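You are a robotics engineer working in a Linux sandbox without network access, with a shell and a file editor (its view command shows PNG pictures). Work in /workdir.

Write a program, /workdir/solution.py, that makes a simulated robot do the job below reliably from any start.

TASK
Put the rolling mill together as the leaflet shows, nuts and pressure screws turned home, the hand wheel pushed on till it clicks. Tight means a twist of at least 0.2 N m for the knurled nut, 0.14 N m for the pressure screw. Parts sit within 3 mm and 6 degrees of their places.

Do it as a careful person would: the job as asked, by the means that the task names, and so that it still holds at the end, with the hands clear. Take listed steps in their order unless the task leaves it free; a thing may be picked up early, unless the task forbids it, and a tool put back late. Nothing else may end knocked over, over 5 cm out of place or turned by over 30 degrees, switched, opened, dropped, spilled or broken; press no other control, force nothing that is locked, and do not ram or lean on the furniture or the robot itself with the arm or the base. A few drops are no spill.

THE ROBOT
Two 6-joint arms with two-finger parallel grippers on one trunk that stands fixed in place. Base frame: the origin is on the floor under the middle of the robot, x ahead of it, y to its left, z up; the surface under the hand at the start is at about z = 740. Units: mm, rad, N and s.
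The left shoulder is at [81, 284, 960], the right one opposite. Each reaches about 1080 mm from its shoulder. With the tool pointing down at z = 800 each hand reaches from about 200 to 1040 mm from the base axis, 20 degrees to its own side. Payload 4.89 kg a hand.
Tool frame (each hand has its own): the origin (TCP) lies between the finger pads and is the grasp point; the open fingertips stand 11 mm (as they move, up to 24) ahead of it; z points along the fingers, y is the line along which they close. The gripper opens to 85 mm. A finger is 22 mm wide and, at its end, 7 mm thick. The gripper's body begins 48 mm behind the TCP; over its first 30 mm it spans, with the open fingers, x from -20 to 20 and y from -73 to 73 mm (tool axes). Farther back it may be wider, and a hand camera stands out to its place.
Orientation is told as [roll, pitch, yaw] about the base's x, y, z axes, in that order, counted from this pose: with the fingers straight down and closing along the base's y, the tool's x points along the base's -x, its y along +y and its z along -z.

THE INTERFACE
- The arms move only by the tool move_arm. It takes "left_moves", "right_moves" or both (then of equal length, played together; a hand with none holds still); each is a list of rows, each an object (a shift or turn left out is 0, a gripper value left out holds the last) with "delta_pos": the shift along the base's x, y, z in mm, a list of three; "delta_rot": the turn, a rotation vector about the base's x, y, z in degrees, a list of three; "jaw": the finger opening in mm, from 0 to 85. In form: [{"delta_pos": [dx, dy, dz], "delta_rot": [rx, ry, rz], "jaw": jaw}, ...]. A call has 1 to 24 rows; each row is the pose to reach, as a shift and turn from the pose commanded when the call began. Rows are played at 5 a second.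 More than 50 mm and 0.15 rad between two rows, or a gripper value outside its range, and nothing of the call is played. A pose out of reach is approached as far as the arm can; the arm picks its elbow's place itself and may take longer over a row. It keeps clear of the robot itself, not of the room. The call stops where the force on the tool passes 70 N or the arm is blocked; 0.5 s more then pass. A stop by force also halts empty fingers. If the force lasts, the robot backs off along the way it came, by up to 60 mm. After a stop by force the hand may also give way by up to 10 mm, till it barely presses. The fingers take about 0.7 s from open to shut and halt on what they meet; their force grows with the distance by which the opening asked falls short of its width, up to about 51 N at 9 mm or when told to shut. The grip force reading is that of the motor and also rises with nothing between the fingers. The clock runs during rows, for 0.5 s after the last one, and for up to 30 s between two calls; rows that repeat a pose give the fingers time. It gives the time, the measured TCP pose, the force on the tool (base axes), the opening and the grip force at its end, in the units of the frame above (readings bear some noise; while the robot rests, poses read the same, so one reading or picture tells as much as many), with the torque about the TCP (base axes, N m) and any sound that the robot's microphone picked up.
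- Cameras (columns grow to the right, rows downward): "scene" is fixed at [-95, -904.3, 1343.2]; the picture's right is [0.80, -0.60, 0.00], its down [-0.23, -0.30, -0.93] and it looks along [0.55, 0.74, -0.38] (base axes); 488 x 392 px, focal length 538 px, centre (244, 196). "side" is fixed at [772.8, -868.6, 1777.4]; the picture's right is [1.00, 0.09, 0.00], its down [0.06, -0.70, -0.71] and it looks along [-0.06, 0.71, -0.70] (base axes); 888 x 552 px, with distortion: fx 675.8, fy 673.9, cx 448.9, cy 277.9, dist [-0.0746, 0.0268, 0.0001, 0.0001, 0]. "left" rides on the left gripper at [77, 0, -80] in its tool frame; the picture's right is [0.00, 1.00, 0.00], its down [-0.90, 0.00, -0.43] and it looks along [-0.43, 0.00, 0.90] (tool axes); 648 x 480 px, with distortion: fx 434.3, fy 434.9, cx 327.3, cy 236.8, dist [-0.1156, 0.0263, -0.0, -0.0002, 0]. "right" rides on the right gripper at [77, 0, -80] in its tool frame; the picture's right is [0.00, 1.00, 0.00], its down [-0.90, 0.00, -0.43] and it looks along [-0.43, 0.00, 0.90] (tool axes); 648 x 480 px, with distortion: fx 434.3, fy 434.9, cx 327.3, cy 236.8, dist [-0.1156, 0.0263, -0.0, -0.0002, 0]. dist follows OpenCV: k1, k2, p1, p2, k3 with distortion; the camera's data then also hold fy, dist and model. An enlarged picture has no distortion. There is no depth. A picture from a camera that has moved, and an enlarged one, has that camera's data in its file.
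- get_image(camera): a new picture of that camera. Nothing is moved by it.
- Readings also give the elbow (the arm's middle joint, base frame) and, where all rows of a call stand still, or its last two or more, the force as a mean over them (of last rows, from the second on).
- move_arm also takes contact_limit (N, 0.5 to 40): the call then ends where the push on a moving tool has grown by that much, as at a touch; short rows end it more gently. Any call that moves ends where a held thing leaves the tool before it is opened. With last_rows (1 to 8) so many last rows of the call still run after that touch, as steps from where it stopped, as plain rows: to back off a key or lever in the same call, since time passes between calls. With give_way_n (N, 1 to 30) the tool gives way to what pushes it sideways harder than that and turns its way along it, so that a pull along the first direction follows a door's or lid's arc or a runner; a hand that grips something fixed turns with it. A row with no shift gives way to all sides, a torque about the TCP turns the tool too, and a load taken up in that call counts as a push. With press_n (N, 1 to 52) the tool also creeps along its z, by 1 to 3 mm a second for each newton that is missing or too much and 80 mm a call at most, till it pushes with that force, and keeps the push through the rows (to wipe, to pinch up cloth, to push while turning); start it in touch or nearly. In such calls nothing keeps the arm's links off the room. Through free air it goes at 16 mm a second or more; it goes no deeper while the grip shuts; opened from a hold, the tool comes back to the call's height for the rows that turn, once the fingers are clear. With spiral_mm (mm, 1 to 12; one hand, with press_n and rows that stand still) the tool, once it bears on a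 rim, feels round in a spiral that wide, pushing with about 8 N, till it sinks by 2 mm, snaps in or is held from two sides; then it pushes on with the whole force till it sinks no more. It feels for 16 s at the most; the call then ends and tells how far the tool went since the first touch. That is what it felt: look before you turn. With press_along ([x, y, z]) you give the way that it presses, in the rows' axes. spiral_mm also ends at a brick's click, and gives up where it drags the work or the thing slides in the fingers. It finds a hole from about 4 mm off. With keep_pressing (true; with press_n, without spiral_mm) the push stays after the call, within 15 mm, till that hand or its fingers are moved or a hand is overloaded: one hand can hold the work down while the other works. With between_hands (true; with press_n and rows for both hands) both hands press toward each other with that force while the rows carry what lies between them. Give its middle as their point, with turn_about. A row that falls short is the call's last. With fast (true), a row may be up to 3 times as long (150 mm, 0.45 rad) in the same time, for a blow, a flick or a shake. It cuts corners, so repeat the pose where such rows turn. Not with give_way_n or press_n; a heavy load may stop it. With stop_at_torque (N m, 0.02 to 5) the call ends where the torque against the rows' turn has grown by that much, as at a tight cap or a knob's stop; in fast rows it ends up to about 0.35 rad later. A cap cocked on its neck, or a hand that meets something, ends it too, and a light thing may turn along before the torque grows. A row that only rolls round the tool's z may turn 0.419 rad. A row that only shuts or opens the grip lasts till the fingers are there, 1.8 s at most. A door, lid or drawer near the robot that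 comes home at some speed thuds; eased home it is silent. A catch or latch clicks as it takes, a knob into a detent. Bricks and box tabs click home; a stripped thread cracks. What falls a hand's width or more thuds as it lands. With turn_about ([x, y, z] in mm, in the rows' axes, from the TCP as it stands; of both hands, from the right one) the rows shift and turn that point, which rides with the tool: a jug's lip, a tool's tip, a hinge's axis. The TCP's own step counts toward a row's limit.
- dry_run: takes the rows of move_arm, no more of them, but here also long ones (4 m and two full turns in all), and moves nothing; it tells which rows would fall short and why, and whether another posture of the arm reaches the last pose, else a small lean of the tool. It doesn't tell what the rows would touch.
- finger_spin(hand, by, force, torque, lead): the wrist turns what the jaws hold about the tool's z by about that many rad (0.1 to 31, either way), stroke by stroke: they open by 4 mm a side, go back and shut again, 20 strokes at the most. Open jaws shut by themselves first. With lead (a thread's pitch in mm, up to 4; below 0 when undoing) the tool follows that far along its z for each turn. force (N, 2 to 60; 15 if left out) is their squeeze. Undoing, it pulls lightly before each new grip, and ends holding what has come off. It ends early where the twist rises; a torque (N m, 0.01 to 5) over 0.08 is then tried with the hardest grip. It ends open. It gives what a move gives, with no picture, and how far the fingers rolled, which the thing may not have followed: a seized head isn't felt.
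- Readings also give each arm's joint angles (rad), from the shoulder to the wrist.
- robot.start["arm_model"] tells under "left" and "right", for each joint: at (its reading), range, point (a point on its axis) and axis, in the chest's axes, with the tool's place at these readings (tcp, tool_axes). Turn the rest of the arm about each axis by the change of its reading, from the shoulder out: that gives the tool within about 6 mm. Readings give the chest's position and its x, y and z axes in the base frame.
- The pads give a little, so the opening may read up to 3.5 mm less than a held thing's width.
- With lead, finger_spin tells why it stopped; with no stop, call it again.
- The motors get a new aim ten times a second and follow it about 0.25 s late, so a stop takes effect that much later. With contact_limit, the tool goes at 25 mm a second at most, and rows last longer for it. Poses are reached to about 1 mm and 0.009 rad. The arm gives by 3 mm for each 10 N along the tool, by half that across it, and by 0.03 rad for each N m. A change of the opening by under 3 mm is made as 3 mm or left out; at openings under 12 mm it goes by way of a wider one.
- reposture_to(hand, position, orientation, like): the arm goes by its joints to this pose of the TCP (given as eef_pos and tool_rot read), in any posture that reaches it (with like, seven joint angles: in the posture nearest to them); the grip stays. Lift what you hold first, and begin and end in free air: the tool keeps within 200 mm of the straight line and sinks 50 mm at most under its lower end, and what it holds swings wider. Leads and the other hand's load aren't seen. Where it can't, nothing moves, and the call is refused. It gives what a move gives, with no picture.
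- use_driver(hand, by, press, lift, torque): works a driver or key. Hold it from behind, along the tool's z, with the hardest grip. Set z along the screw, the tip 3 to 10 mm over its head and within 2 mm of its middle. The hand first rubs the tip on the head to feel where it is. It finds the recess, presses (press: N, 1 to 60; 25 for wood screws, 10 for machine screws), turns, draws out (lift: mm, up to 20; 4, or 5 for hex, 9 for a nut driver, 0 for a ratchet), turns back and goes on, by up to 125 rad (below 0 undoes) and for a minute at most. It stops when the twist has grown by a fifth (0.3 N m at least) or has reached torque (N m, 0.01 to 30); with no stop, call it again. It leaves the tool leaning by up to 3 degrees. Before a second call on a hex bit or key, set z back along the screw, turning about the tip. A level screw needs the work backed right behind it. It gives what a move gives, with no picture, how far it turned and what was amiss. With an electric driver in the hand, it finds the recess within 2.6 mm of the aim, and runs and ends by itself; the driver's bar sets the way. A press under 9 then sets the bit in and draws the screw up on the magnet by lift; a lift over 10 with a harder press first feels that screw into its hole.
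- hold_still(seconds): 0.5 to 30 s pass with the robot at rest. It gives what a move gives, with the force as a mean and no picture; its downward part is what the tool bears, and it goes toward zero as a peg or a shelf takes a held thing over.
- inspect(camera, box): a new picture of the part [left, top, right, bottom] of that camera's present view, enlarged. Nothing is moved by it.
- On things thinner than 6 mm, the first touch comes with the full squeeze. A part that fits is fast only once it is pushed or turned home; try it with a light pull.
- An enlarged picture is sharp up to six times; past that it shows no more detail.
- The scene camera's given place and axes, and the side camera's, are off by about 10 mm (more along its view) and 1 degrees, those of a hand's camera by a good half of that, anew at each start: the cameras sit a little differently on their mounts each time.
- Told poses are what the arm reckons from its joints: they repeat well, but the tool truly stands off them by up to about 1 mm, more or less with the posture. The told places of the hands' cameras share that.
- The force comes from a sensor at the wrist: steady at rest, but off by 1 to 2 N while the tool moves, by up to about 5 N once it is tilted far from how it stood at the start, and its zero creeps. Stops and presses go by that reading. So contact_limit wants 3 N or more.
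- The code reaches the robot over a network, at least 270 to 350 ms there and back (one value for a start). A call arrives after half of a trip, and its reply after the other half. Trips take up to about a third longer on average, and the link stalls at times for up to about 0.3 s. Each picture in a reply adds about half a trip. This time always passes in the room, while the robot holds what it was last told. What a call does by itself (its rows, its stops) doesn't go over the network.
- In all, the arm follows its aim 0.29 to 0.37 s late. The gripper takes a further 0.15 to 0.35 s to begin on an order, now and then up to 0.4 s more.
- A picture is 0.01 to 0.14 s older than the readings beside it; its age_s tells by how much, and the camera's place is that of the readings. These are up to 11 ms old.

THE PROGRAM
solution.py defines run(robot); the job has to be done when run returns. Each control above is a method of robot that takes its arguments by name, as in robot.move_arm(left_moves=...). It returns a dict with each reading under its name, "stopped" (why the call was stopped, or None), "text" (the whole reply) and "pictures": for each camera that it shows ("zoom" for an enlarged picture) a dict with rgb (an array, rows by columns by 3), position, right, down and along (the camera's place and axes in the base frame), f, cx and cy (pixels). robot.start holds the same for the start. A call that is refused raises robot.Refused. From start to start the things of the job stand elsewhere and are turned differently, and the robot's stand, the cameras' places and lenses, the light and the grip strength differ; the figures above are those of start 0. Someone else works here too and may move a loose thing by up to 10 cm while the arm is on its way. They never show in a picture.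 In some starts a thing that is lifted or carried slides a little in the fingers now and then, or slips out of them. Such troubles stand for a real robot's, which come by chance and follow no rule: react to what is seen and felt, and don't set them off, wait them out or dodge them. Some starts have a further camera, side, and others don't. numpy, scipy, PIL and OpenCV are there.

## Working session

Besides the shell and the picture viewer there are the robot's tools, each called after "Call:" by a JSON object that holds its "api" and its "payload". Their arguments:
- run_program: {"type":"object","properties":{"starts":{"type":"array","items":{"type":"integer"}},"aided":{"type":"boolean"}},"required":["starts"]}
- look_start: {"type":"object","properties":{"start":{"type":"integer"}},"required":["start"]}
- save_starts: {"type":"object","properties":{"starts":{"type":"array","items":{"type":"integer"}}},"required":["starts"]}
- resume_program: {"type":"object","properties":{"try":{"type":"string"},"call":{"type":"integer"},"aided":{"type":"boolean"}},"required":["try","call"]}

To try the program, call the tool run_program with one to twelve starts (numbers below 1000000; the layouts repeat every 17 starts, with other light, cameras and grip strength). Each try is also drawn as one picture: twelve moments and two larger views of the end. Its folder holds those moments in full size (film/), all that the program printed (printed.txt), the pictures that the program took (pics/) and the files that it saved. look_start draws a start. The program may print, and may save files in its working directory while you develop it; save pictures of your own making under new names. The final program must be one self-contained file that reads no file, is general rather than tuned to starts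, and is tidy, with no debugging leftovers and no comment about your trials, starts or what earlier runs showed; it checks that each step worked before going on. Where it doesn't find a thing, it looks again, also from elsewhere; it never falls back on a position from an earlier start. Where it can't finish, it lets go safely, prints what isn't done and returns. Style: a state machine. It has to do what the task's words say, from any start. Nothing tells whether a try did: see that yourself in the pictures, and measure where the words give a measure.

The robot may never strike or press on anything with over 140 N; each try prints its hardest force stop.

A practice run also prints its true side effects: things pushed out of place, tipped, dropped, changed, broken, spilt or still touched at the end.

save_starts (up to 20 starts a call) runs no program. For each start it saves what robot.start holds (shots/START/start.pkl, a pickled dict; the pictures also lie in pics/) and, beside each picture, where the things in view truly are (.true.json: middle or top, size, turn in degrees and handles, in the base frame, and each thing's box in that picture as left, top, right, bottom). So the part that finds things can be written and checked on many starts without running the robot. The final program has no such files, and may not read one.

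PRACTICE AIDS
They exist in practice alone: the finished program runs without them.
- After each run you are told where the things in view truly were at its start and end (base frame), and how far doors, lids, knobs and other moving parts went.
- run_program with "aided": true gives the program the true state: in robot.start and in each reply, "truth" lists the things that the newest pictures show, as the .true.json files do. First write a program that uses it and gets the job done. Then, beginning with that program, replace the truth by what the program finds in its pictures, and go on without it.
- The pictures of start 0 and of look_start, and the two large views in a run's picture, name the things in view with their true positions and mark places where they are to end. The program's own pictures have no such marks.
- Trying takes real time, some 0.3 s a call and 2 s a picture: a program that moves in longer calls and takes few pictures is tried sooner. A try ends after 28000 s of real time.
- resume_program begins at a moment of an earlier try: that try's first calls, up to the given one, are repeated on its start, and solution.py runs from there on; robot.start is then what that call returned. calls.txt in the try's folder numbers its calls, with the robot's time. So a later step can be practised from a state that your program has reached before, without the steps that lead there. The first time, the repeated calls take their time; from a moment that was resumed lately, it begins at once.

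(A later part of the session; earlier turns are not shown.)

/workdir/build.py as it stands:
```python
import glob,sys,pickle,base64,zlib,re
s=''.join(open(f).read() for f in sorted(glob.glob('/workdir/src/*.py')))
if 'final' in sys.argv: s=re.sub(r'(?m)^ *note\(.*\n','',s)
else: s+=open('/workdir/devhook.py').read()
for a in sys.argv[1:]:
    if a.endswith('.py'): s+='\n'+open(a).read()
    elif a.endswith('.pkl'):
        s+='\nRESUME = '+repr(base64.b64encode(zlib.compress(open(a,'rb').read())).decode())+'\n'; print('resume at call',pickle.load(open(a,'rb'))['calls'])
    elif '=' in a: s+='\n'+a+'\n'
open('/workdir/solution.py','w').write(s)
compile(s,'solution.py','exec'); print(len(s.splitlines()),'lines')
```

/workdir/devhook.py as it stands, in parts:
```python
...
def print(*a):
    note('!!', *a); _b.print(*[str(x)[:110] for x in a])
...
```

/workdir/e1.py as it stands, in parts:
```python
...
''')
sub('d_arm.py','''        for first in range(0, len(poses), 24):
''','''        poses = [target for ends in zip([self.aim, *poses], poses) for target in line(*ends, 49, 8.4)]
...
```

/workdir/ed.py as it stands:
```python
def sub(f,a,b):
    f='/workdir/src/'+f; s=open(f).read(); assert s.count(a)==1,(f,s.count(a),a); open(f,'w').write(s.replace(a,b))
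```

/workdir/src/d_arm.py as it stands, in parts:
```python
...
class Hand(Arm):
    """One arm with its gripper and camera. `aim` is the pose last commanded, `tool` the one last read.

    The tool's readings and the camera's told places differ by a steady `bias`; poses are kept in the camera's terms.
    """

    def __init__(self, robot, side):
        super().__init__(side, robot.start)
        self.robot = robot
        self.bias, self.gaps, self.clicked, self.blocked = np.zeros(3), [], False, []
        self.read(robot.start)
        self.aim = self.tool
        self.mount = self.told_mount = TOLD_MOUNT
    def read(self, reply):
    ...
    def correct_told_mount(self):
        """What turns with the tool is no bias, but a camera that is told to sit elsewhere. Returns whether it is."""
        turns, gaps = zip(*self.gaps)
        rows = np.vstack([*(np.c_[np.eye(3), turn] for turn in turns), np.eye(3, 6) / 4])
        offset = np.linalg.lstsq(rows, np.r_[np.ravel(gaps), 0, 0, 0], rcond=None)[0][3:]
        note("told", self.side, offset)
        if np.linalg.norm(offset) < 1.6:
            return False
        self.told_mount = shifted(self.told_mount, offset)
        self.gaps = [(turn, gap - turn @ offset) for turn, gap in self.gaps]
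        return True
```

Call:
{"api": "run_program", "payload": {"starts": [511,1015]}}

```text
start 511: the program ran to its end; ended at 2673 s after 735 calls; force stops 0; side effects: mill guard on the floor; picture: runs/065_start511/film.png
truly, at the start (base frame, mm): saddle bearing middle [679.0, 257.0, 750.0], turned -82.0 degrees; saddle bearing middle [759.0, 402.0, 750.0], turned -95.0 degrees; double bearing middle [692.0, 35.0, 760.0], turned -12.0 degrees; double bearing middle [736.0, 473.0, 760.0], turned -53.0 degrees; arch bearing middle [750.0, 304.0, 756.0], turned -91.0 degrees; arch bearing middle [848.0, 332.0, 756.0], turned -55.0 degrees; long roller middle [857.0, -190.0, 768.0], turned 0.0 degrees; short roller middle [943.0, -174.0, 768.0], turned -180.0 degrees; bridge plate middle [699.0, 137.0, 746.0], turned -9.0 degrees; bridge plate middle [681.0, 567.0, 746.0], turned -7.0 degrees; feed table middle [755.0, -70.0, 756.0], turned -66.0 degrees; feed table middle [738.0, -156.0, 756.0], turned -75.0 degrees; gear guard middle [896.0, 453.0, 799.0], turned 118.0 degrees; knurled nut middle [983.0, 6.0, 747.0], turned -54.0 degrees; knurled nut middle [822.0, -20.0, 747.0], turned 131.0 degrees; knurled nut middle [845.0, 246.0, 747.0], turned -153.0 degrees
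truly, at the end (base frame, mm): saddle bearing middle [850.0, 48.0, 792.0], turned -90.0 degrees; saddle bearing middle [850.0, 152.0, 792.0], turned -90.0 degrees; double bearing middle [850.0, 47.0, 822.0], turned 90.0 degrees; double bearing middle [850.0, 152.0, 822.0], turned -90.0 degrees; arch bearing middle [850.0, 152.0, 859.0], turned -90.0 degrees; arch bearing middle [850.0, 48.0, 859.0], turned -90.0 degrees; long roller middle [851.0, 94.0, 802.0], turned 0.0 degrees; short roller middle [850.0, 110.0, 843.0], turned 0.0 degrees; bridge plate middle [850.0, 152.0, 883.0], turned 90.0 degrees; bridge plate middle [850.0, 47.0, 883.0], turned 90.0 degrees; feed table middle [912.0, 100.0, 812.0], turned -90.0 degrees; feed table middle [788.0, 99.0, 812.0], turned -90.0 degrees; gear guard middle [335.0, 335.0, 12.0], turned 52.0 degrees; knurled nut middle [815.0, 48.0, 896.0], turned -73.0 degrees; knurled nut middle [885.0, 48.0, 896.0], turned 91.0 degrees; knurled nut middle [885.0, 152.0, 896.0], turned 150.0 degrees
Setback: the left arm was stopped on its way: stopped in row 9 (left hand): the held thing left the tool; the 
Setback: the gear guard does not go in
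Setback: the gear guard can't be fitted as it is held
Setback: the left arm was stopped on its way: stopped in row 24 (left hand): the held thing left the tool; the
Setback: the left arm was stopped on its way: stopped in row 11 (left hand): the held thing left the tool; the
Not done: gear guard, hand wheel

start 1015: the program ran to its end; ended at 1928 s after 436 calls; force stops 0; side effects: none; picture: runs/065_start1015/film.png
truly, at the start (base frame, mm): saddle bearing middle [425.0, 221.0, 750.0], turned -122.0 degrees; saddle bearing middle [437.0, 316.0, 750.0], turned -65.0 degrees; double bearing middle [750.0, 194.0, 760.0], turned -55.0 degrees; double bearing middle [797.0, 368.0, 760.0], turned -99.0 degrees; arch bearing middle [519.0, 191.0, 756.0], turned -83.0 degrees; arch bearing middle [542.0, 276.0, 756.0], turned -120.0 degrees; long roller middle [607.0, -240.0, 768.0], turned 0.0 degrees; short roller middle [693.0, -224.0, 768.0], turned -180.0 degrees; bridge plate middle [601.0, 500.0, 746.0], turned 170.0 degrees; bridge plate middle [501.0, 411.0, 746.0], turned -112.0 degrees; feed table middle [447.0, -42.0, 756.0], turned 110.0 degrees; feed table middle [436.0, -438.0, 756.0], turned -153.0 degrees; gear guard middle [653.0, 261.0, 799.0], turned -172.0 degrees; knurled nut middle [720.0, 88.0, 747.0], turned 27.0 degrees; knurled nut middle [406.0, 115.0, 747.0], turned -24.0 degrees; knurled nut middle [498.0, -151.0, 747.0], turned 116.0 degrees
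truly, at the end (base frame, mm): saddle bearing middle [600.0, -2.0, 792.0], turned -90.0 degrees; saddle bearing middle [600.0, 102.0, 792.0], turned -90.0 degrees; double bearing middle [600.0, -2.0, 822.0], turned -90.0 degrees; double bearing middle [600.0, 102.0, 822.0], turned -90.0 degrees; arch bearing middle [600.0, -2.0, 859.0], turned -90.0 degrees; arch bearing middle [600.0, 102.0, 859.0], turned -90.0 degrees; long roller middle [600.0, 46.0, 802.0], turned 0.0 degrees; short roller middle [600.0, 60.0, 843.0], turned 0.0 degrees; bridge plate middle [599.0, -2.0, 883.0], turned 90.0 degrees; bridge plate middle [600.0, 102.0, 883.0], turned -90.0 degrees; feed table middle [662.0, 50.0, 812.0], turned 90.0 degrees; feed table middle [538.0, 50.0, 812.0], turned -89.0 degrees; gear guard middle [600.0, 135.0, 813.0], turned -90.0 degrees; knurled nut middle [635.0, 102.0, 896.0], turned -13.0 degrees; knurled nut middle [635.0, -2.0, 896.0], turned -37.0 degrees; knurled nut middle [565.0, -2.0, 896.0], turned 148.0 degrees
The rolling mill is put together.
```

```bash
cd /workdir; grep -n "told\|calibrated" runs/065_start511/log.txt runs/065_start1015/log.txt; n=$(grep -n "step 18" runs/065_start511/log.txt | head -1 | cut -d: -f1); tail -n +$n runs/065_start511/log.txt | grep -v "^lacking\|\[p[0-9]* " | cut -c1-210 | awk '/== search/{s=1} /== choose/{s=0} {if(!s || /==/ || /!!/) print}' | head -150
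```

```text
runs/065_start511/log.txt:17:told right [-0.05  0.06  0.17]
runs/065_start511/log.txt:18:calibrated right [850.2  100.47 739.21] -0.08 0.71
runs/065_start511/log.txt:29:told left [3.78 0.03 2.36]
runs/065_start511/log.txt:41:told right [-0.03  0.02  0.35]
runs/065_start511/log.txt:42:calibrated right [850.28 100.57 739.17] -0.08 0.71
runs/065_start511/log.txt:53:told left [-0.14 -0.08  0.32]
runs/065_start511/log.txt:54:calibrated left [849.92 100.06 740.67] -0.03 0.72
runs/065_start1015/log.txt:17:told right [-3.52 -0.18  8.1 ]
runs/065_start1015/log.txt:27:told right [ 0.12  0.1  -0.49]
runs/065_start1015/log.txt:28:calibrated right [599.63  48.37 739.65] -0.08 0.67
runs/065_start1015/log.txt:38:told left [-0.13 -0.08 -0.44]
runs/065_start1015/log.txt:39:calibrated left [599.82  50.5  738.52] 0.37 0.69
== choose step 18 gear guard cpu 82
plan left gear guard [896.39 453.42 799.71] tilt 0.3 skew 0 w 55.6 goal None
== approach step 18 gear guard cpu 82
  #453 t=1934 move l12 [70] -> [897.6 450.4 914.6] F[-0.3  0.2 -0.1] w70.4 g0.1 
seen 0.64 [-0.16 -0.21 -0.64 -0.17 -0.05  1.73]
== grasp step 18 gear guard cpu 82
  #455 t=1938 move l7 contact=5.0 -> [897.1 450.1 854.3] F[0.3 0.3 0.8] w70.4 g0.1 
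  #456 t=1941 move l1 [0] -> [897.1 450.1 854.5] F[0.3 0.1 0.6] w56.1 g47.4 
held 0.83 [-0.17 -0.09 -0.26 -0.05  0.03  0.02] [-0.01 -0.01  0.05  0.    0.01 -0.  ]
  #458 t=1943 move l3  -> [897.1 450.3 894.4] F[-0.4  0.  -1.6] w56.1 g47.8 
== carry step 18 gear guard cpu 82
  #459 t=1949 move l24  -> [861.7 314.9 920.7] F[-0.6  1.  -1.1] w56.1 g48.2 
  #460 t=1953 move l14  -> [ 850.2  186.8 1054.6] F[-0.4  0.1 -1.1] w56.1 g48.2 
== align step 18 gear guard cpu 83
hold 0.94 [ 0.02 -0.03 -0.08  0.06 -0.03  0.18]
error [-0.48 -0.05  0.65  0.25 -0.14 -0.13]
  #462 t=1961 move l17 contact=5.0 -> [849.7 185.9 884.6] F[ 0.   0.2 -0.1] w56.1 g47.8 
== insert step 18 gear guard cpu 83
  #464 t=1964 move l4 contact=7.0 -> [849.3 186.  880.9] F[-0.1 -0.1  1.1] w56.1 g47.6 STOP stopped in row 4 (left hand): the force on the tool changed by as much as was asked; the c
short 11.24
  #465 t=1981 move l8 press_n=12 press_a=[ 0.  0. -1.] spiral_=4 -> [847.7 190.1 880.3] F[ 3.4 -3.2  6.8] w56.1 g47.5 
     TEXT the left tool went since the first touch: [-1.6, 4.0, -0.8] torque [-0.51, -0.2, 0.09]
  #466 t=1982 move l1  -> [848.  191.2 880.2] F[ 2.7 -0.9  0.1] w56.1 g47.6 
  #467 t=1984 move l3 contact=7.0 -> [847.8 191.2 880.2] F[ 2.7 -1.1  1.3] w56.1 g47.6 STOP stopped in row 3 (left hand): the force on the tool changed by as much as was asked; the c
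short 9.94
!! Setback: the gear guard does not go in
== recover step 18 gear guard cpu 83
== withdraw step 18 gear guard cpu 83
  #468 t=1988 move l18  -> [ 846.1  191.5 1055. ] F[ 0.2  0.2 -0.9] w56.1 g47.4 
== carry step 18 gear guard cpu 83
  #469 t=1990 move l1  -> [ 849.8  187.1 1053.9] F[ 0.1  0.1 -0.6] w56.1 g47.7 
== align step 18 gear guard cpu 83
hold 0.95 [ 4.69 -0.12  1.64  0.11  2.63  0.07]
== withdraw step 18 gear guard cpu 83
  #471 t=1992 move l1  -> [ 849.7  187.2 1054.4] F[-0.2  0.3 -0.9] w56.1 g47.3 
== carry step 18 gear guard cpu 83
!! Setback: the gear guard can't be fitted as it is held
== recover step 18 gear guard cpu 83
== put_back step 18 gear guard cpu 83
== put_down step 18 gear guard cpu 83
  #472 t=1999 move l24  -> [ 709.1  -53.4 1055.9] F[0.1 0.2 0.1] w19.1 g1.7 STOP stopped in row 24 (left hand): the held thing left the tool; the commanded pose is now the heard: thud
!! Setback: the left arm was stopped on its way: stopped in row 24 (left hand): the held thing left the tool; the commanded pose is now the measured one
== recover step 18 gear guard cpu 85
== search step 18 gear guard cpu 85
== second_look step 18 gear guard cpu 89
== rummage step 18 gear guard cpu 89
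== choose step 18 gear guard cpu 119
plan right gear guard [ 726.2  -215.91  784.66] tilt 14.87 skew 0 w 55.6 goal [703.24 -49.87 740.67]
== approach step 18 gear guard cpu 121
  #517 t=2138 move l23  -> [ 330.1  399.5 1148.8] F[-0.1  0.6  0.2] w84.7 g0.1 
  #518 t=2143 move r21 [70] -> [ 729.4 -270.9  878.7] F[ 0.7  0.1 -0.5] w70.4 g0.1 
seen 0.87 [ 0.58 -0.88 -0.43  0.08 -0.04 -0.42]
== grasp step 18 gear guard cpu 122
  #520 t=2148 move r7 contact=5.0 -> [ 729.2 -256.8  820.8] F[ 0.3  0.2 -0.2] w70.4 g0.1 
  #521 t=2150 move r1 [0] -> [ 729.3 -256.7  820.9] F[-0.1  1.1  3.8] w56.1 g47.8 
held 0.69 [ 0.36  0.94 -0.26  0.06  0.01 -0.73] [-1.71  0.52  1.98 -0.51 -0.16 -0.35]
  #523 t=2152 move r3  -> [ 728.7 -256.9  860.5] F[ 1.   0.4 -2.1] w56.1 g46.7 
== put_down step 18 gear guard cpu 122
  #524 t=2158 move r24  -> [ 897.7 -129.3  905.2] F[ 1.1 -0.3 -1.9] w56.1 g47.8 
  #525 t=2162 move r16  -> [699.  -56.6 894.3] F[ 1.2 -0.3 -2.1] w56.1 g47.7 
hold 0.98 [ 0.97  0.14  0.6   0.03  0.63 -0.32]
  #527 t=2165 move r2 contact=5.0 -> [699.1 -56.2 879.2] F[ 1.  -0.7 -1.5] w56.1 g47.1 
  #528 t=2167 move r6 contact=5.0 -> [699.5 -55.8 854.2] F[ 1.  -0.9 -1.1] w56.1 g46.5 STOP stopped in row 6 (right hand): the force on the tool changed by as much as was asked; the 
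  #529 t=2169 move r1 [68] -> [699.6 -55.8 854.3] F[ 1.2 -0.6 -1. ] w68.4 g0.1 
  #530 t=2170 move r3  -> [680.5 -89.2 900.2] F[ 1.5  0.  -1.6] w68.4 g0.1 
== choose step 18 gear guard cpu 122
plan left gear guard [703.24 -49.87 799.67] tilt 5.0 skew 0 w 55.6 goal None
== approach step 18 gear guard cpu 123
  #531 t=2176 move r21  -> [ 289.1 -560.6 1150.7] F[ 1.6  0.4 -0.7] w68.4 g0.1 
  #532 t=2181 move l20 [70] -> [707.8 -44.  914.5] F[-0.1  0.6 -0.6] w70.0 g0.0 
seen 0.96 [-0.41 -1.98 -0.41 -0.09  0.15 -0.1 ]
== grasp step 18 gear guard cpu 124
  #534 t=2186 move l7 contact=5.0 -> [704.9 -50.6 853.5] F[-0.2  0.4  0. ] w70.0 g0.0 
  #535 t=2188 move l1 [0] -> [705.2 -49.9 853.6] F[-0.2  0.3 -0.1] w56.1 g47.2 
held 0.93 [ 0.25 -0.38 -0.18  0.02  0.01 -0.2 ] [-0.   -0.    0.02  0.    0.01 -0.  ]
  #537 t=2190 move l3  -> [704.8 -49.4 894.2] F[ 0.5  0.6 -1.9] w56.1 g47.1 
== carry step 18 gear guard cpu 124
  #538 t=2194 move l19  -> [ 753.8   14.8 1013.1] F[-0.3  0.3 -0.1] w0.9 g0.0 STOP stopped in row 11 (left hand): the held thing left the tool; the commanded pose is now the
!! Setback: the left arm was stopped on its way: stopped in row 11 (left hand): the held thing left the tool; the commanded pose is now the measured one
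== recover step 18 gear guard cpu 125
== search step 18 gear guard cpu 125
== second_look step 18 gear guard cpu 126
== rummage step 18 gear guard cpu 126
== choose step 18 gear guard cpu 127
== search step 18 gear guard cpu 127
== second_look step 18 gear guard cpu 129
== rummage step 18 gear guard cpu 129
== choose step 18 gear guard cpu 132
== search step 18 gear guard cpu 132
== second_look step 18 gear guard cpu 134
== rummage step 18 gear guard cpu 134
== choose step 18 gear guard cpu 135
== search step 18 gear guard cpu 135
== second_look step 18 gear guard cpu 137
== rummage step 18 gear guard cpu 137
== choose step 18 gear guard cpu 138
== search step 18 gear guard cpu 138
== second_look step 18 gear guard cpu 139
== rummage step 18 gear guard cpu 139
== choose step 18 gear guard cpu 141
== give_up step 18 gear guard cpu 141
== finish step 18 gear guard cpu 141
  #735 t=2673 move l20  -> [ 329.7  399.4 1148.8] F[ 0.4  1.1 -0.4] w85.1 g0.0 
!! Not done: gear guard, hand wheel
```

View /workdir/runs/065_start511/film.png

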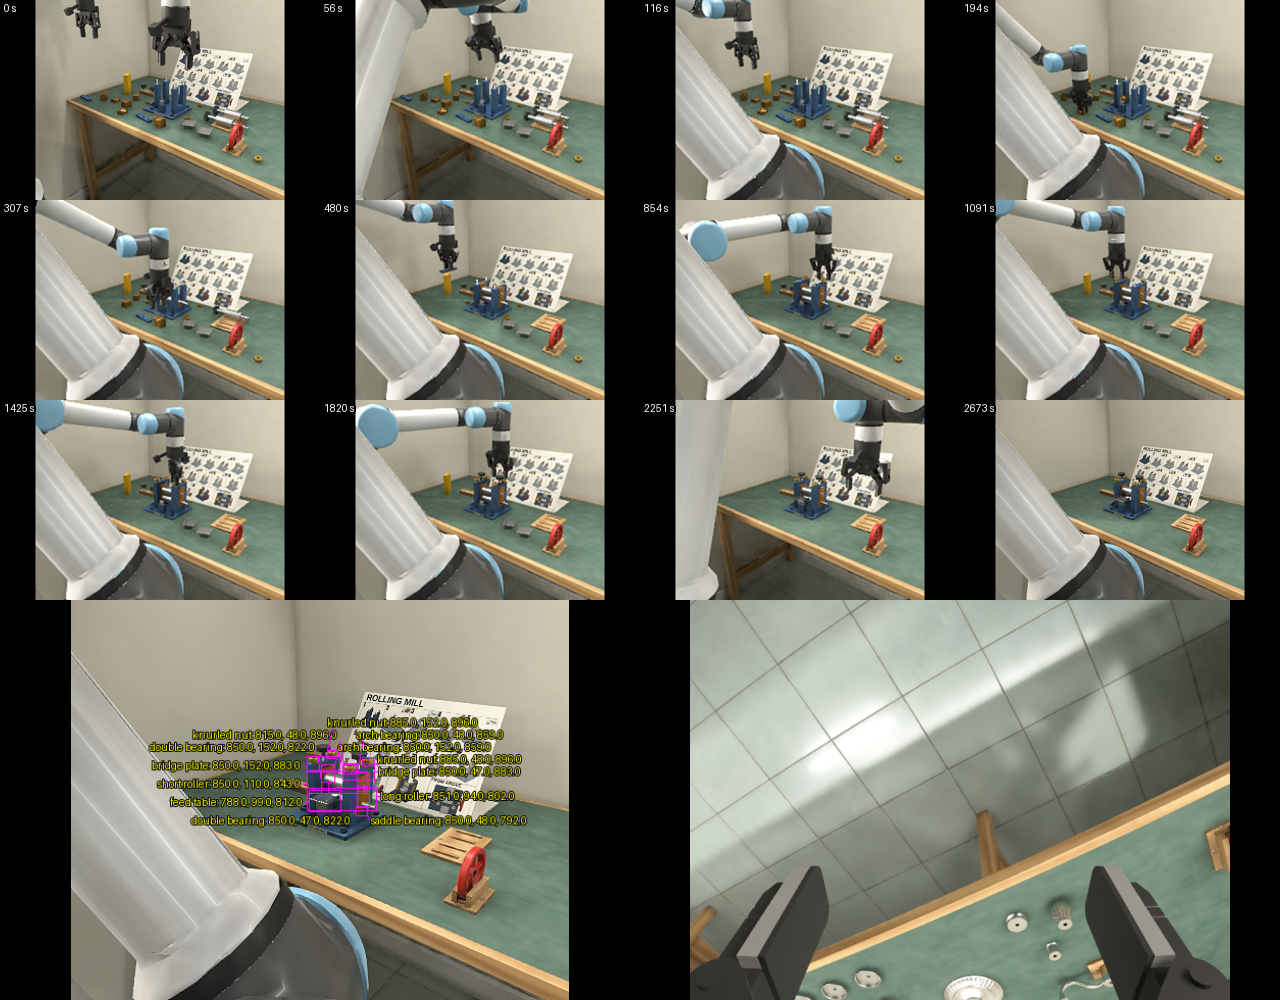

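```bash
cd /workdir; export OMP_NUM_THREADS=1 OPENBLAS_NUM_THREADS=1; cat > t46.py <<'E'
import glob,re,collections
tot=collections.Counter()
for f in sorted(glob.glob('runs/0[2-6]*/log.txt')):
    if int(f[5:8])<28: continue
    L=open(f).read(); blocks=re.split(r'(?m)^== ',L)
    for i,b in enumerate(blocks):
        if b.startswith('insert'):
            name=' '.join(b.split('\n')[0].split()[3:-2]); tot[name]+=1
            if 'spiral' in b:
                print(f[5:-8],name,re.findall(r'short (\S+)',b),re.findall(r'first touch: (\[[^]]*\])',b),'FAIL' if 'does not go in' in b else '', re.findall(r'error (\[[^]]*\])',blocks[i-1])[-1:])
print(tot)
E
python3 t46.py; sed -n '/^def leaflet/,$p' src/b_parts.py; grep -n "GUARD" src/*.py; grep -n "row 9" -B12 runs/065_start511/log.txt | cut -c1-170 | head -30
```

```text
032_start102 knurled nut ['11.62', '6.68'] ['[-2.4, -0.4, -5.0]']  ['[-0.32  0.12 -0.59 -0.04 -0.18  0.22]']
032_start105 gear guard ['9.17', '-1.09'] ['[0.9, -1.7, -9.7]']  ['[ 0.14 -0.53  0.48 -0.07  0.07  0.16]']
032_start105 hand wheel ['15.27', '-0.53'] ['[-0.5, 1.1, 0.2]']  ['[-0.52  0.09  0.15 -0.06  0.    0.22]']
032_start107 knurled nut ['11.56', '8.42'] ['[-1.0, 0.3, 0.0]']  ['[ 0.28  0.13 -0.04 -0.07  0.05 -0.18]']
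032_start107 gear guard ['9.13', '-0.84'] ['[1.1, 0.6, -9.6]']  ['[ 0.35 -0.31 -0.32 -0.44  0.09  0.18]']
032_start107 hand wheel ['16.64', '-1.06'] ['[0.0, 15.2, 0.0]']  ['[-0.07 -0.4   0.57  0.1   0.17 -0.02]']
032_start112 gear guard ['9.15', '-1.52'] ['[0.1, 1.8, -10.1]']  ['[ 1.42  0.59 -0.28  0.08 -0.31  0.22]']
032_start118 pressure screw ['11.58', '7.19'] ['[0.4, -0.4, -4.4]']  ['[-0.33 -0.14  0.22 -0.23 -0.08  0.22]']
032_start118 hand wheel ['17.17', '-0.63'] ['[0.4, 16.9, 3.8]']  ['[-0.53 -0.16 -0.1   0.29 -0.03 -0.07]']
034_start119 gear guard ['9.09', '-0.87'] ['[-2.0, -0.4, -9.6]']  ['[ 0.12 -0.48  0.4   0.16  0.14 -0.08]']
034_start119 hand wheel ['13.42', '12.21'] ['[-1.2, 0.6, -4.3]'] FAIL ['[0.26 0.09 0.05 0.17 0.08 0.05]']
034_start122 gear guard ['9.5', '-0.34'] ['[-0.8, 2.1, -10.1]']  ['[ 0.07  0.01  0.14 -0.11  0.14 -0.05]']
034_start122 hand wheel ['5.97', '3.47'] ['[-1.8, 2.1, -4.7]']  ['[ 0.13  0.03  0.26 -0.1   0.1   0.02]']
035_start206 gear guard ['9.34', '-1.2'] ['[-0.5, -1.3, -9.8]']  ['[-0.46 -0.32 -0.04  0.06  0.29 -0.28]']
035_start208 gear guard ['14.29', '4.05'] ['[-2.0, 2.0, -9.8]'] FAIL ['[ 0.36 -0.47 -0.18  0.14 -0.12  0.1 ]']
035_start208 gear guard ['9.73', '-0.61'] ['[-1.1, -2.5, -9.6]']  ['[ 0.21 -0.49 -0.56 -0.25  0.06  0.01]']
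035_start210 pressure screw ['11.9', '7.44'] ['[-1.6, -0.9, -4.5]']  ['[-0.5  -0.32 -0.    0.19  0.18 -0.05]']
035_start210 gear guard ['9.08', '-0.98'] ['[-1.4, -0.8, -10.0]']  ['[-0.51  0.05  0.27 -0.02  0.03  0.05]']
035_start210 hand wheel ['16.51', '-0.3'] ['[-0.2, 14.8, -0.1]']  ['[-0.42 -0.32  0.27 -0.06  0.24 -0.14]']
035_start211 double bearing ['14.83', '0.42'] ['[-0.5, 0.4, 0.1]']  ['[-0.28  0.2  -0.96 -0.03  0.17 -0.21]']
035_start211 knurled nut ['13.24', '8.0'] ['[3.1, 0.2, -5.1]']  ['[ 0.25  0.24 -0.67  0.23 -0.23  0.13]']
035_start211 gear guard ['8.33', '-1.94'] ['[-0.2, -1.2, -9.9]']  ['[-0.18  0.13  1.77 -0.05 -0.06  0.07]']
035_start213 gear guard ['8.24', '-1.55'] ['[-1.1, 0.2, -9.8]']  ['[-0.03 -0.35  0.3  -0.12 -0.07  0.11]']
035_start216 pressure screw ['10.48', '7.97'] ['[-1.3, 1.2, -2.5]']  ['[ 0.37  0.33 -0.79 -0.52  0.45 -0.23]']
035_start216 gear guard ['9.27', '-0.45'] ['[-0.8, -0.9, -9.7]']  ['[ 0.28 -1.31  0.05 -0.03  0.23 -0.21]']
035_start217 gear guard ['8.66', '-1.36'] ['[-1.8, -0.4, -9.6]']  ['[ 0.49 -0.33  0.44 -0.27 -0.08 -0.23]']
036_start221 gear guard ['8.63', '-1.87'] ['[0.4, 3.5, -9.8]']  ['[-0.39 -0.49  0.48  0.01  0.34 -0.26]']
036_start223 pressure screw ['11.94', '6.95'] ['[-0.7, 0.3, -4.4]']  ['[-0.39  0.14  0.28 -0.06  0.16 -0.  ]']
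036_start223 feed table ['11.95', '-2.19'] ['[-1.0, -0.8, -0.1]']  ['[-0.13 -0.25 -0.06  0.06 -0.25 -0.09]']
036_start223 hand wheel ['15.37', '0.17'] ['[0.1, 1.1, 0.4]']  ['[ 0.18  0.08  0.45  0.08 -0.03  0.07]']
036_start224 gear guard ['9.27', '-0.92'] ['[-1.4, -0.2, -9.6]']  ['[-0.26 -0.3  -0.08 -0.13  0.12  0.08]']
036_start229 gear guard ['8.86', '7.66'] ['[1.3, 2.6, -0.8]'] FAIL ['[ 0.05 -0.32  0.25  0.12 -0.18  0.27]']
036_start229 gear guard ['9.38', '7.98'] ['[-1.7, 4.1, -0.8]'] FAIL ['[-1.01 -0.02  0.55  0.09  0.36  0.27]']
036_start229 gear guard ['9.37', '-0.82'] ['[0.8, 1.5, -9.8]']  ['[-0.18 -0.78  0.17  0.16  0.04  0.  ]']
036_start230 saddle bearing ['91.66', '11.12'] []  ['[-0.39  0.   -0.04 -0.12 -0.    0.03]']
036_start230 feed table ['4.86', '4.46'] ['[0.9, -0.1, 0.1]'] FAIL ['[-0.34 -0.12 -0.25  0.1   0.06 -0.06]']
036_start230 gear guard ['8.94', '-1.22'] ['[-0.7, 0.3, -9.8]']  ['[ 0.01  0.57  0.09  0.14 -0.2   0.23]']
036_start231 pressure screw ['11.96', '8.35'] ['[-1.4, 0.4, -4.4]']  ['[-0.33  0.13  0.01 -0.13  0.1  -0.35]']
036_start231 feed table ['13.77', '-0.43'] ['[0.7, -0.8, -0.1]']  ['[ 0.55 -0.04 -0.68 -0.07 -0.16 -0.09]']
036_start231 hand wheel ['16.25', '0.35'] ['[-0.4, 0.6, 0.1]']  ['[ 0.07 -0.19 -0.66  0.09 -0.21 -0.09]']
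045_start3 bridge plate ['23.85', '-0.19'] ['[-1.8, -1.1, 0.0]']  ['[ 0.07 -0.43  0.07 -0.14  0.19 -0.18]']
045_start3 bridge plate ['24.18', '-0.62'] ['[-1.3, -0.4, -24.3]']  ['[ 0.33 -0.09  0.45  0.18  0.01 -0.1 ]']
054_start420 gear guard ['9.2', '-1.06'] ['[-0.6, 0.1, -10.0]']  ['[ 0.28  1.18  0.4  -0.05  0.1  -0.11]']
057_start420 pressure screw ['11.71', '7.32'] ['[0.9, -1.2, -4.6]']  ['[ 0.23 -0.64 -0.06  0.01  0.24 -0.2 ]']
057_start420 pressure screw ['12.01', '7.27'] ['[1.3, -0.3, -4.8]']  ['[-1.   -0.1  -0.02 -0.42  1.03  0.18]']
057_start420 pressure screw ['11.69', '5.2'] ['[0.1, -2.5, -6.1]']  ['[ 0.47 -0.02 -0.2   0.16 -0.03  0.17]']
057_start420 pressure screw ['10.55', '6.55'] ['[-2.0, 0.5, -1.4]']  ['[ 0.09  0.13  0.56  0.09 -0.1   0.15]']
060_start420 pressure screw ['12.18', '8.24'] ['[1.1, -1.6, -4.4]']  ['[ 0.34 -0.07 -0.21  0.05  0.05 -0.06]']
060_start420 pressure screw ['12.21', '7.72'] ['[1.2, -2.2, -4.6]']  ['[ 0.26 -0.54  0.11 -0.04  0.07  0.05]']
060_start420 pressure screw ['12.15', '8.15'] ['[1.6, -1.4, -4.5]']  ['[-0.11  0.65  0.26 -0.07 -0.24  0.17]']
061_start416 gear guard ['9.59', '-0.87'] ['[1.3, 2.4, -9.9]']  ['[-0.04 -0.33  0.53 -0.17  0.21  0.17]']
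065_start1015 gear guard ['9.04', '-0.67'] ['[1.4, 1.9, -9.4]']  ['[-0.43  0.37 -0.07  0.13  0.25 -0.06]']
065_start511 gear guard ['11.24', '9.94'] ['[-1.6, 4.0, -0.8]'] FAIL ['[-0.48 -0.05  0.65  0.25 -0.14 -0.13]']
Counter({'knurled nut': 137, 'pressure screw': 91, 'bridge plate': 77, 'saddle bearing': 70, 'double bearing': 69, 'arch bearing': 68, 'feed table': 66, 'long roller': 35, 'gear guard': 35, 'hand wheel': 34, 'short roller': 34})
def leaflet():
    sides = (52, -52)
    return [
        *(Step(SADDLE, pose(0, y, 42), 120, 95, 14) for y in sides),
        Step(LONG_ROLLER, pose(z=62), 120, 20),
        *(Step(DOUBLE, pose(0, y, 62), 100, 75, 2) for y in sides),
        Step(SHORT_ROLLER, pose(z=102.6), 80, 20),
        *(Step(ARCH, pose(0, y, 102.8), 59, 35, 3) for y in sides),
        *(Step(PLATE, pose(0, y, 137), 25, 25) for y in sides),
        *(Step(NUT, pose(x, y, 149), 13, 13, thread=Thread(1.25, 8.8, 0.3)) for x in (35, -35) for y in sides),
        *(Step(SCREW, pose(0, y, 137.9), 30, 12, thread=Thread(1.25, 7.8, 0.21)) for y in sides),
        *(Step(FEED_TABLE, pose(x, 0, 56), 110, 16) for x in (62, -62)),
        Step(GUARD, pose(0, 85.8, 14), 175, 10),
        Step(WHEEL, pose(0, -96, 62), 18, 18, way=Y),
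    ]
src/b_parts.py:268:PLATE, NUT, SCREW, FEED_TABLE, GUARD, WHEEL = plate(), nut(), screw(), feed_table(), guard(), wheel()
src/b_parts.py:269:PARTS = [SADDLE, DOUBLE, ARCH, LONG_ROLLER, SHORT_ROLLER, PLATE, NUT, SCREW, FEED_TABLE, GUARD, WHEEL]
src/b_parts.py:344:        Step(GUARD, pose(0, 85.8, 14), 175, 10),
813-plan left feed table [ 738.24 -155.85  756.63] tilt 0.11 skew 0 w 56 goal None
814-== approach step 17 feed table cpu 78
815-  #427 t=1870 move l12 [70] -> [ 723.4 -160.2  838.9] F[-0.1  0.7 -0.1] w70.4 g0.1 
816-  [p140 left]
817-seen 0.77 [ 0.21  0.04 -0.06 -0.01  0.05  0.22]
818-== grasp step 17 feed table cpu 78
819-  #429 t=1874 move l7 contact=5.0 -> [ 724.6 -160.3  778.4] F[-0.2 -0.1  0.4] w70.4 g0.1 
820-  #430 t=1876 move l1 [0] -> [ 724.4 -160.5  778.1] F[-0.4  0.   0.4] w56.1 g47.5 
821-  [p141 left]
822-held 0.82 [ 0.07 -0.   -0.03  0.06 -0.11  0.25] [-0.22  0.03  0.16 -0.04 -0.34  0.06]
823-  #432 t=1878 move l3  -> [ 724.  -160.   818.2] F[-0.2  0.8 -2.3] w56.1 g47.3 
824-== carry step 17 feed table cpu 78
825:  #433 t=1881 move l15  -> [775.2 -46.6 933.2] F[-0.5  0.1 -0.6] w0.0 g3.1 STOP stopped in row 9 (left hand): the held thing left the tool; the commanded pose is now 
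826:!! Setback: the left arm was stopped on its way: stopped in row 9 (left hand): the held thing left the tool; the commanded pose is now the measured one
```

```bash
cd /workdir; cat src/g_plan.py; sed -n '/^class Step/,/^def leaflet/p' src/b_parts.py
```

```text
# ---------------------------------------------------------------- planning

# The tool's pose and opening for taking a thing, and the angle by which the closing fingers turn it.
Pick = namedtuple("Pick", "cost tool opening skew")
# The tool's pose with the part in its seat, the part's turn and lean there, and how far before that it is let go.
Seating = namedtuple("Seating", "cost tool turn drop")
# A part's place on the table, and the pose from which it is let go to get there.
Goal = namedtuple("Goal", "cost rest release")
# `goal` is None for the seat in the mill.
Plan = namedtuple("Plan", "hand thing grip pick goal")

STAND_OFF = 60.0
# How much the fingers open to leave a part on the table.
LET_GO = 12


def effort(tool, angles):
    """How unhandy a posture is: a tilted tool, a stretched arm, a wrist near the end of its turn."""
    return (angle_between(tool[:3, 2], -Z) / 12 + 6 * max(0.0, 0.6 - angles[2]) + 0.2 * abs(angles[5])
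            + 2 * max(0.0, abs(angles[5]) - 2.5))


@functools.cache
def clears_own_part(kind, grip):
    return hand_shape(round(grip.width + 6)).gap(grip.tool, kind.shape, np.eye(4)) > 1.5


@functools.cache
def takings(kind, grip):
    """The resting faces from which a grip can take a part, on a bare table."""
    if not clears_own_part(kind, grip):
        return set()
    corners = hand_shape(round(grip.width)).corners
    return {index for index, rest in enumerate(kind.rests) for tool in (rest @ twin @ grip.tool for twin in kind.twins)
            if tool[2, 2] < -0.45 and apply(tool, corners)[:, 2].min() > 2}


def tipped_poses(kind, lying, axis):
    """A lying part as it is tipped about an axis, for as long as it would fall back: (angle, pose) pairs."""
    corners, weight = kind.shape.corners, kind.shape.core.mean(0)
    yield 0, lying
    for angle in range(5, 60, 5):
        tipped = twist(np.r_[0, 0, 0, angle * axis]) @ lying
        pivot = corners[np.argmin(apply(tipped, corners)[:, 2])]
        if np.cross(axis, apply(tipped, weight) - apply(tipped, pivot))[2] < 2:
            return
        yield angle, shifted(tipped, apply(lying, pivot) * (1, 1, 0) - apply(tipped, pivot))


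@functools.cache
def leavings(kind, grip):
    """The goal for each resting face on which a grip can leave a part, on a bare table.

    Where the hand would meet the table first, the part is let fall or tip over a little.
    """
    corners = np.vstack([hand_shape(round(grip.width + more)).corners for more in (0, LET_GO)])
    goals = {}
    for (index, rest), twin in itertools.product(enumerate(kind.rests), kind.twins):
        forward = (rest @ twin @ grip.tool)[:3, 2]
        for angle, tipped in tipped_poses(kind, rest @ twin, unit(np.cross(Z, forward))) if forward[2] < 0.3 else ():
            tool = tipped @ grip.tool
            fall = max(0.0, 4.5 - apply(tool, corners)[:, 2].min())
            cost = angle / 5 + fall / 2 + angle_between(tool[:3, 2], -Z) / 12
            if tool[2, 2] < -0.55 and fall < 8 and (index not in goals or cost < goals[index].cost):
                goals[index] = Goal(cost, rest @ twin, raised(tipped, fall))
    return goals


class Planner:
    """Chooses the arm and the grip for a step, with a stop on the table where no single grip will do.

    whim: how much chance weighs in the choice, so that a step that went wrong is tried in another way.
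    """

    def __init__(self, bench, step, whim=0.0):
        self.bench, self.step, self.whim = bench, step, whim
        self.way = bench.frame.place[:3, :3] @ step.way
        self.seatings, self.dead_ends = {}, set()

    def handiest(self, hand, options, appraise):
        """The cheapest of (tool, detail) options, as (cost, tool, detail, result), or None.

        appraise(tool, detail) gives a further cost and a result, or None where the option won't do.
        """
        reachable = [(effort(tool, angles) + self.whim * self.bench.random.random(), tool, detail)
                     for tool, detail in options if tool[2, 2] < -0.3 and (angles := hand.joints(tool)) is not None]
        best = None
        for cost, tool, detail in sorted(reachable, key=lambda option: option[0]):
            if best is not None and cost >= best[0] - 0.2:
                break
            found = appraise(tool, detail)
            if found is not None and (best is None or cost + found[0] < best[0]):
                best = cost + found[0], tool, detail, found[1]
        return best

    def room(self, hand, tools, opening, margin, but=()):
        """The least gap round the gripper over some poses; None if that is too small or the arm can't take them."""
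        least = FAR
        for tool in tools:
            angles = hand.joints(tool)
            if angles is None or self.bench.arm_room(hand, angles) < 3 * margin:
                return None
            least = min(least, self.bench.room_round(hand_shape(round(opening)), tool, but),
                        self.bench.room_from_other_arm(hand, angles, parked=True) - 20)
            if least < margin:
                return None
        return least

    def pick(self, hand, thing, grip, skew=0, margin=3.0, twins=None):
        """The best way to take a thing with a grip, or None."""
        shape, slant = thing.kind.shape, np.radians(abs(skew))
        opening = min(85, round(grip.width / np.cos(slant) + 36 * np.tan(slant) + 8 + 2 * margin))
        turned = thing.turned(skew)

        def appraise(tool, _):
            if self.bench.height(hand_shape(round(grip.width)), tool) < 0.65 * margin:
                return None
            if skew and hand_shape(opening).gap(tool, shape, thing.place) < 2:
                return None
            ways = [tool, tool @ pose(z=-STAND_OFF), tool @ pose(z=-20), raised(tool, 40)]
            room = self.room(hand, ways, opening, margin, [thing])
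            return None if room is None else (0.3 * max(0.0, 8 - room), None)

        if not clears_own_part(thing.kind, grip) or skew and self.bench.room_round(shape, turned, [thing]) < 2:
            return None
        twins = twins or grip.twins or thing.kind.twins
        best = self.handiest(hand, [(turned @ twin @ grip.tool, None) for twin in twins], appraise)
        return best and Pick(best[0], best[1], opening, skew)

    def push(self, thing):
        """The hand and the pick with which the fingertips can best push a thing into its seat, or None."""
        options = [(hand, pick) for hand in self.bench.hands for push in thing.kind.pushes
                   if (pick := self.pick(hand, thing, push, margin=1.0))]
        return min(options, key=lambda option: option[1].cost, default=None)

    def seating(self, hand, held, width, margin=1.8):
        """The best way to bring a part, held at a place in the tool's frame, to its seat, or None."""
        step, seat = self.step, self.bench.frame.place @ self.step.seat

        def appraise(tool, _):
            backs = np.linspace(step.slack, step.entry + 10, int(step.entry / 20) + 2)
            ways = [shifted(tool, -back * self.way) for back in backs] + [step.leaving(tool)]
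            room = self.room(hand, ways, width + 8, margin)
            if room is None:
                return None
            drop = step.slack
            while drop > 0 and self.room(hand, [shifted(tool, (1 - drop) * self.way)], width + 8, margin):
                drop -= 1
            return 0.3 * max(0.0, 8 - room) + 0.1 * drop, drop

        side = inverse(seat)[:3, :3] @ unit(np.cross(Z, hand.base - seat[:3, 3]))
        for lean in (0, 1, 2, 3, 4) if step.thread else (0,):
            tipped = pose(z=step.rim) @ twist(np.r_[0, 0, 0, lean * side]) @ pose(z=-step.rim)
            options = [(seat @ tipped @ twin @ inverse(held), tipped @ twin) for twin in step.kind.twins]
            best = self.handiest(hand, options, appraise)
            if best:
                return Seating(best[0] + 3 * lean, *best[1:])
        return None

    def seating_for(self, hand, grip):
        """The seating for a grip. A threaded part may be set in with any grip, and gripped anew to be turned."""
        if (hand, grip) not in self.seatings:
            fit = (grip.firm or self.step.thread) and clears_own_part(self.step.kind, grip)
            self.seatings[hand, grip] = self.seating(hand, inverse(grip.tool), grip.width) if fit else None
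        return self.seatings[hand, grip]

    def direct(self, things, **leeway):
        """The cheapest plan that takes one of the things straight to its seat, or None."""
        best, least = None, np.inf
        for grip, hand, thing in itertools.product(self.step.kind.grips, self.bench.hands, things):
            if grip.cost >= least - 0.5:
                break
            seating = self.seating_for(hand, grip)
            pick = seating and grip.cost + seating.cost < least - 0.3 and self.pick(hand, thing, grip, **leeway)
            if pick and grip.cost + seating.cost + pick.cost < least:
                best, least = Plan(hand, thing, grip, pick, None), grip.cost + seating.cost + pick.cost
        return best

    def stages(self):
        """The stops on the table that lead to a grip which fits the part: (grip, goal) pairs, last stop first."""
        kind, stages = self.step.kind, []
        faces, known = set(), set()
        for grip in kind.grips:
            if takings(kind, grip) - faces and any(self.seating_for(hand, grip) for hand in self.bench.hands):
                faces |= takings(kind, grip)
        while faces:
            known |= faces
            stage = [(grip, goal) for grip in kind.grips
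                     for index, goal in leavings(kind, grip).items() if index in faces]
            stages.append(sorted(stage, key=lambda pair: pair[0].cost + pair[1].cost))
            faces = {index for grip, _ in stage for index in takings(kind, grip)} - known
        return stages

    def free_spots(self, hand, thing):
        """Bare spots on the table, the best for a hand to work at first."""
        radius = thing.kind.shape.radius + 22
        clearing = Shape([cylinder(radius, 1, 60, count=10)], spacing=10)
        spots = apply(self.bench.frame.place, [(x, y, 0) for x in np.linspace(radius - 235, 160, 9)
                                               for y in range(-480, 421, 30)])
        shared = np.array([560, hand.sign * 90, self.bench.level])
        for spot in sorted(spots, key=lambda spot: np.linalg.norm(spot - shared)):
            place = pose(*spot)
            if (self.bench.room_round(clearing, place) > 0
                    and FRAME.shape.gap(self.bench.frame.place, clearing, place) > 15):
                yield spot

    def set_down(self, hand, thing, grip, goal, stage=None):
        """A goal moved to where a hand can leave a thing so, and whence it can go on to the stage after; or None."""
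        others = [other for other in self.bench.things if other is not thing]

        def appraise(_, spot):
            there = Thing(thing.kind, spot @ goal.rest)
            with self.bench.supposing(others):
                if not self.pick(hand, Thing(thing.kind, spot @ goal.release), grip, twins=[pose()]):
                    return None
            with self.bench.supposing([*others, there]):
                fine = stage is None or (self.advance([there], stage - 1) if stage else self.direct([there]))
            return (0, None) if fine else None

        for point in itertools.islice(self.free_spots(hand, thing), 0, 30, 3):
            spots = [pose(*point, yaw=yaw) for yaw in range(0, 360, 15)]
            best = self.handiest(hand, [(spot @ goal.release @ grip.tool, spot) for spot in spots], appraise)
            if best:
                return Goal(best[0], best[2] @ goal.rest, best[2] @ goal.release)
        return None

    def advance(self, things, stage, **leeway):
        """A plan that takes one of the things to a stop of the given stage, or None."""
        for (grip, goal), hand, thing in itertools.product(self.stages[stage], self.bench.hands, things):
            if (hand, grip, stage) not in self.dead_ends and (pick := self.pick(hand, thing, grip, **leeway)):
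                if placed := self.set_down(hand, thing, grip, goal, stage):
                    return Plan(hand, thing, grip, pick, placed)
                self.dead_ends.add((hand, grip, stage))
        return None

    def relay(self, things, **leeway):
        """A plan that brings one of the things nearer to a pose from which it can be fitted, or None."""
        return next(filter(None, (self.advance(things, stage, **leeway) for stage in range(len(self.stages)))), None)

    def put_aside(self, hand, thing, grip):
        """Any free place on the table for a thing that a hand holds, or None. What comes in a holder stays there."""
        if thing.kind.stand is not None:
            return None
        goals = sorted(leavings(thing.kind, grip).values(), key=lambda goal: goal.cost)
        return next(filter(None, (self.set_down(hand, thing, grip, goal) for goal in goals)), None)

    def make_room(self, things):
        """A plan that takes a loose neighbour away from one of the things, or None."""
        for thing, other in itertools.product(things, self.bench.things):
            gap = thing.kind.shape.gap(thing.place, other.kind.shape, other.place)
            if other.loose and other not in things and gap < FAR:
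                for grip, hand in itertools.product(other.kind.grips, self.bench.hands):
                    pick = self.pick(hand, other, grip)
                    goal = self.put_aside(hand, other, grip) if pick else None
                    if goal is not None:
                        return Plan(hand, other, grip, pick, goal)
        return None

    def plans(self, things):
        """Plans, or None in their place, from the roomiest to the tightest."""
        yield self.direct(things)
        yield self.relay(things)
        for skew in (15, -15, 28, -28, 40, -40):
            yield self.relay(things, skew=skew)
        yield self.make_room(things)
        yield self.direct(things, margin=1.0)
        yield self.relay(things, margin=1.0)

    def plan(self, things):
        return next(filter(None, self.plans(things)), None)

    def turning(self):
        """The hand, the grip and the seating with which a threaded part can best be turned, or None."""
        options = [(hand, grip, seating) for hand in self.bench.hands for grip in self.step.kind.grips
                   if grip.firm and (seating := self.seating_for(hand, grip))]
        return min(options, key=lambda option: option[2].cost, default=None)
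class Step:
    """One part and its seat in the frame's coordinates.

    way: the direction in which it goes in; entry: how far before the seat it can first touch the mill;
    rim: how far before the seat it has to find its guide; slack: how far it may slide home by itself.
    gauges: for a screw that is only tried in its thread and taken out again, the step of the plate with that thread.
    """
    kind: Kind
    seat: np.ndarray
    entry: float
    rim: float
    slack: float = 0.0
    thread: Thread = None
    way: np.ndarray = field(default_factory=lambda: -Z)
    gauges: "Step" = None

    @property
    def clicks(self):
        return self.kind is WHEEL

    @property
    def guided(self):
        """So near to its seat the part has surely found its guide."""
        return self.thread.length + 1.5 if self.thread else self.slack + 3.5

    def leaving(self, tool):
        """The pose to which the open hand draws back from the seat."""
        return raised(tool, self.entry + 10) if self.way[2] else tool @ pose(z=-50)


def leaflet():
```

```bash
cd /workdir; export OMP_NUM_THREADS=1 OPENBLAS_NUM_THREADS=1; cat > e2.py <<'E'
from ed import sub
sub('d_arm.py','''        """What turns with the tool is no bias, but a camera that is told to sit elsewhere. Returns whether it is."""
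''','''        """Add to `told_mount` the part of the gaps that turns with the tool. Returns whether there was such a part."""
''')
sub('d_arm.py','''    The tool's readings and the camera's told places differ by a steady `bias`; poses are kept in the camera's terms.
''','''    The tool's readings and the camera's told places differ by small `gaps`, whose mean is a steady `bias`.
    Poses are kept in the camera's terms. The camera is told to sit at `told_mount`, and is found to sit at `mount`.
''')
E
python3 e2.py; python3 build.py final; python3 lint.py; awk 'length>120' solution.py; grep -n "note(\|open(\|pickle\|truth" solution.py; cp solution.py final_v11.py; rm -rf src_v11; cp -r src src_v11; diff final_v10.py final_v11.py
```

```text
2528 lines
unused def __post_init__
triple blanks []
note False
75a76,82
> def line(start, end, stride, swing):
>     """Poses that lead straight from one to another, in steps of less than so many mm and degrees."""
>     step = difference(start, end)
>     count = int(max(np.linalg.norm(step[:3]) / stride, np.linalg.norm(step[3:]) / swing)) + 1
>     return [moved(start, step * (k + 1) / count) for k in range(count)]
> 
> 
855c862,863
<     The tool's readings and the camera's told places differ by a steady `bias`; poses are kept in the camera's terms.
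---
>     The tool's readings and the camera's told places differ by small `gaps`, whose mean is a steady `bias`.
>     Poses are kept in the camera's terms. The camera is told to sit at `told_mount`, and is found to sit at `mount`.
861c869
<         self.bias, self.looks, self.clicked, self.blocked = np.zeros(3), 0, False, []
---
>         self.bias, self.gaps, self.clicked, self.blocked = np.zeros(3), [], False, []
864c872
<         self.mount = TOLD_MOUNT
---
>         self.mount = self.told_mount = TOLD_MOUNT
877a886
>         poses = [target for ends in zip([self.aim, *poses], poses) for target in line(*ends, 49, 8.4)]
899,901c908
<         step = difference(self.aim, target)
<         count = int(max(np.linalg.norm(step[:3]) / stride, np.linalg.norm(step[3:]) / 6)) + 1
<         return self.follow([moved(self.aim, step * (k + 1) / count) for k in range(count)], **options)
---
>         return self.follow(line(self.aim, target, stride, 6), **options)
922c929
<         tool = camera_pose(data) @ inverse(TOLD_MOUNT)
---
>         tool = camera_pose(data) @ inverse(self.told_mount)
927,928c934,935
<         self.looks += 1
<         change = (picture.tool - self.tool)[:3, 3] / self.looks
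---
>         self.gaps.append((picture.tool[:3, :3], self.bias + (picture.tool - self.tool)[:3, 3]))
>         change = np.mean([gap for _, gap in self.gaps], 0) - self.bias
931a939,949
>     def correct_told_mount(self):
>         """Add to `told_mount` the part of the gaps that turns with the tool. Returns whether there was such a part."""
>         turns, gaps = zip(*self.gaps)
>         rows = np.vstack([*(np.c_[np.eye(3), turn] for turn in turns), np.eye(3, 6) / 4])
>         offset = np.linalg.lstsq(rows, np.r_[np.ravel(gaps), 0, 0, 0], rcond=None)[0][3:]
>         if np.linalg.norm(offset) < 1.6:
>             return False
>         self.told_mount = shifted(self.told_mount, offset)
>         self.gaps = [(turn, gap - turn @ offset) for turn, gap in self.gaps]
>         return True
> 
2131a2150,2151
>             if hand.correct_told_mount():
>                 return self.calibrate_cameras
```

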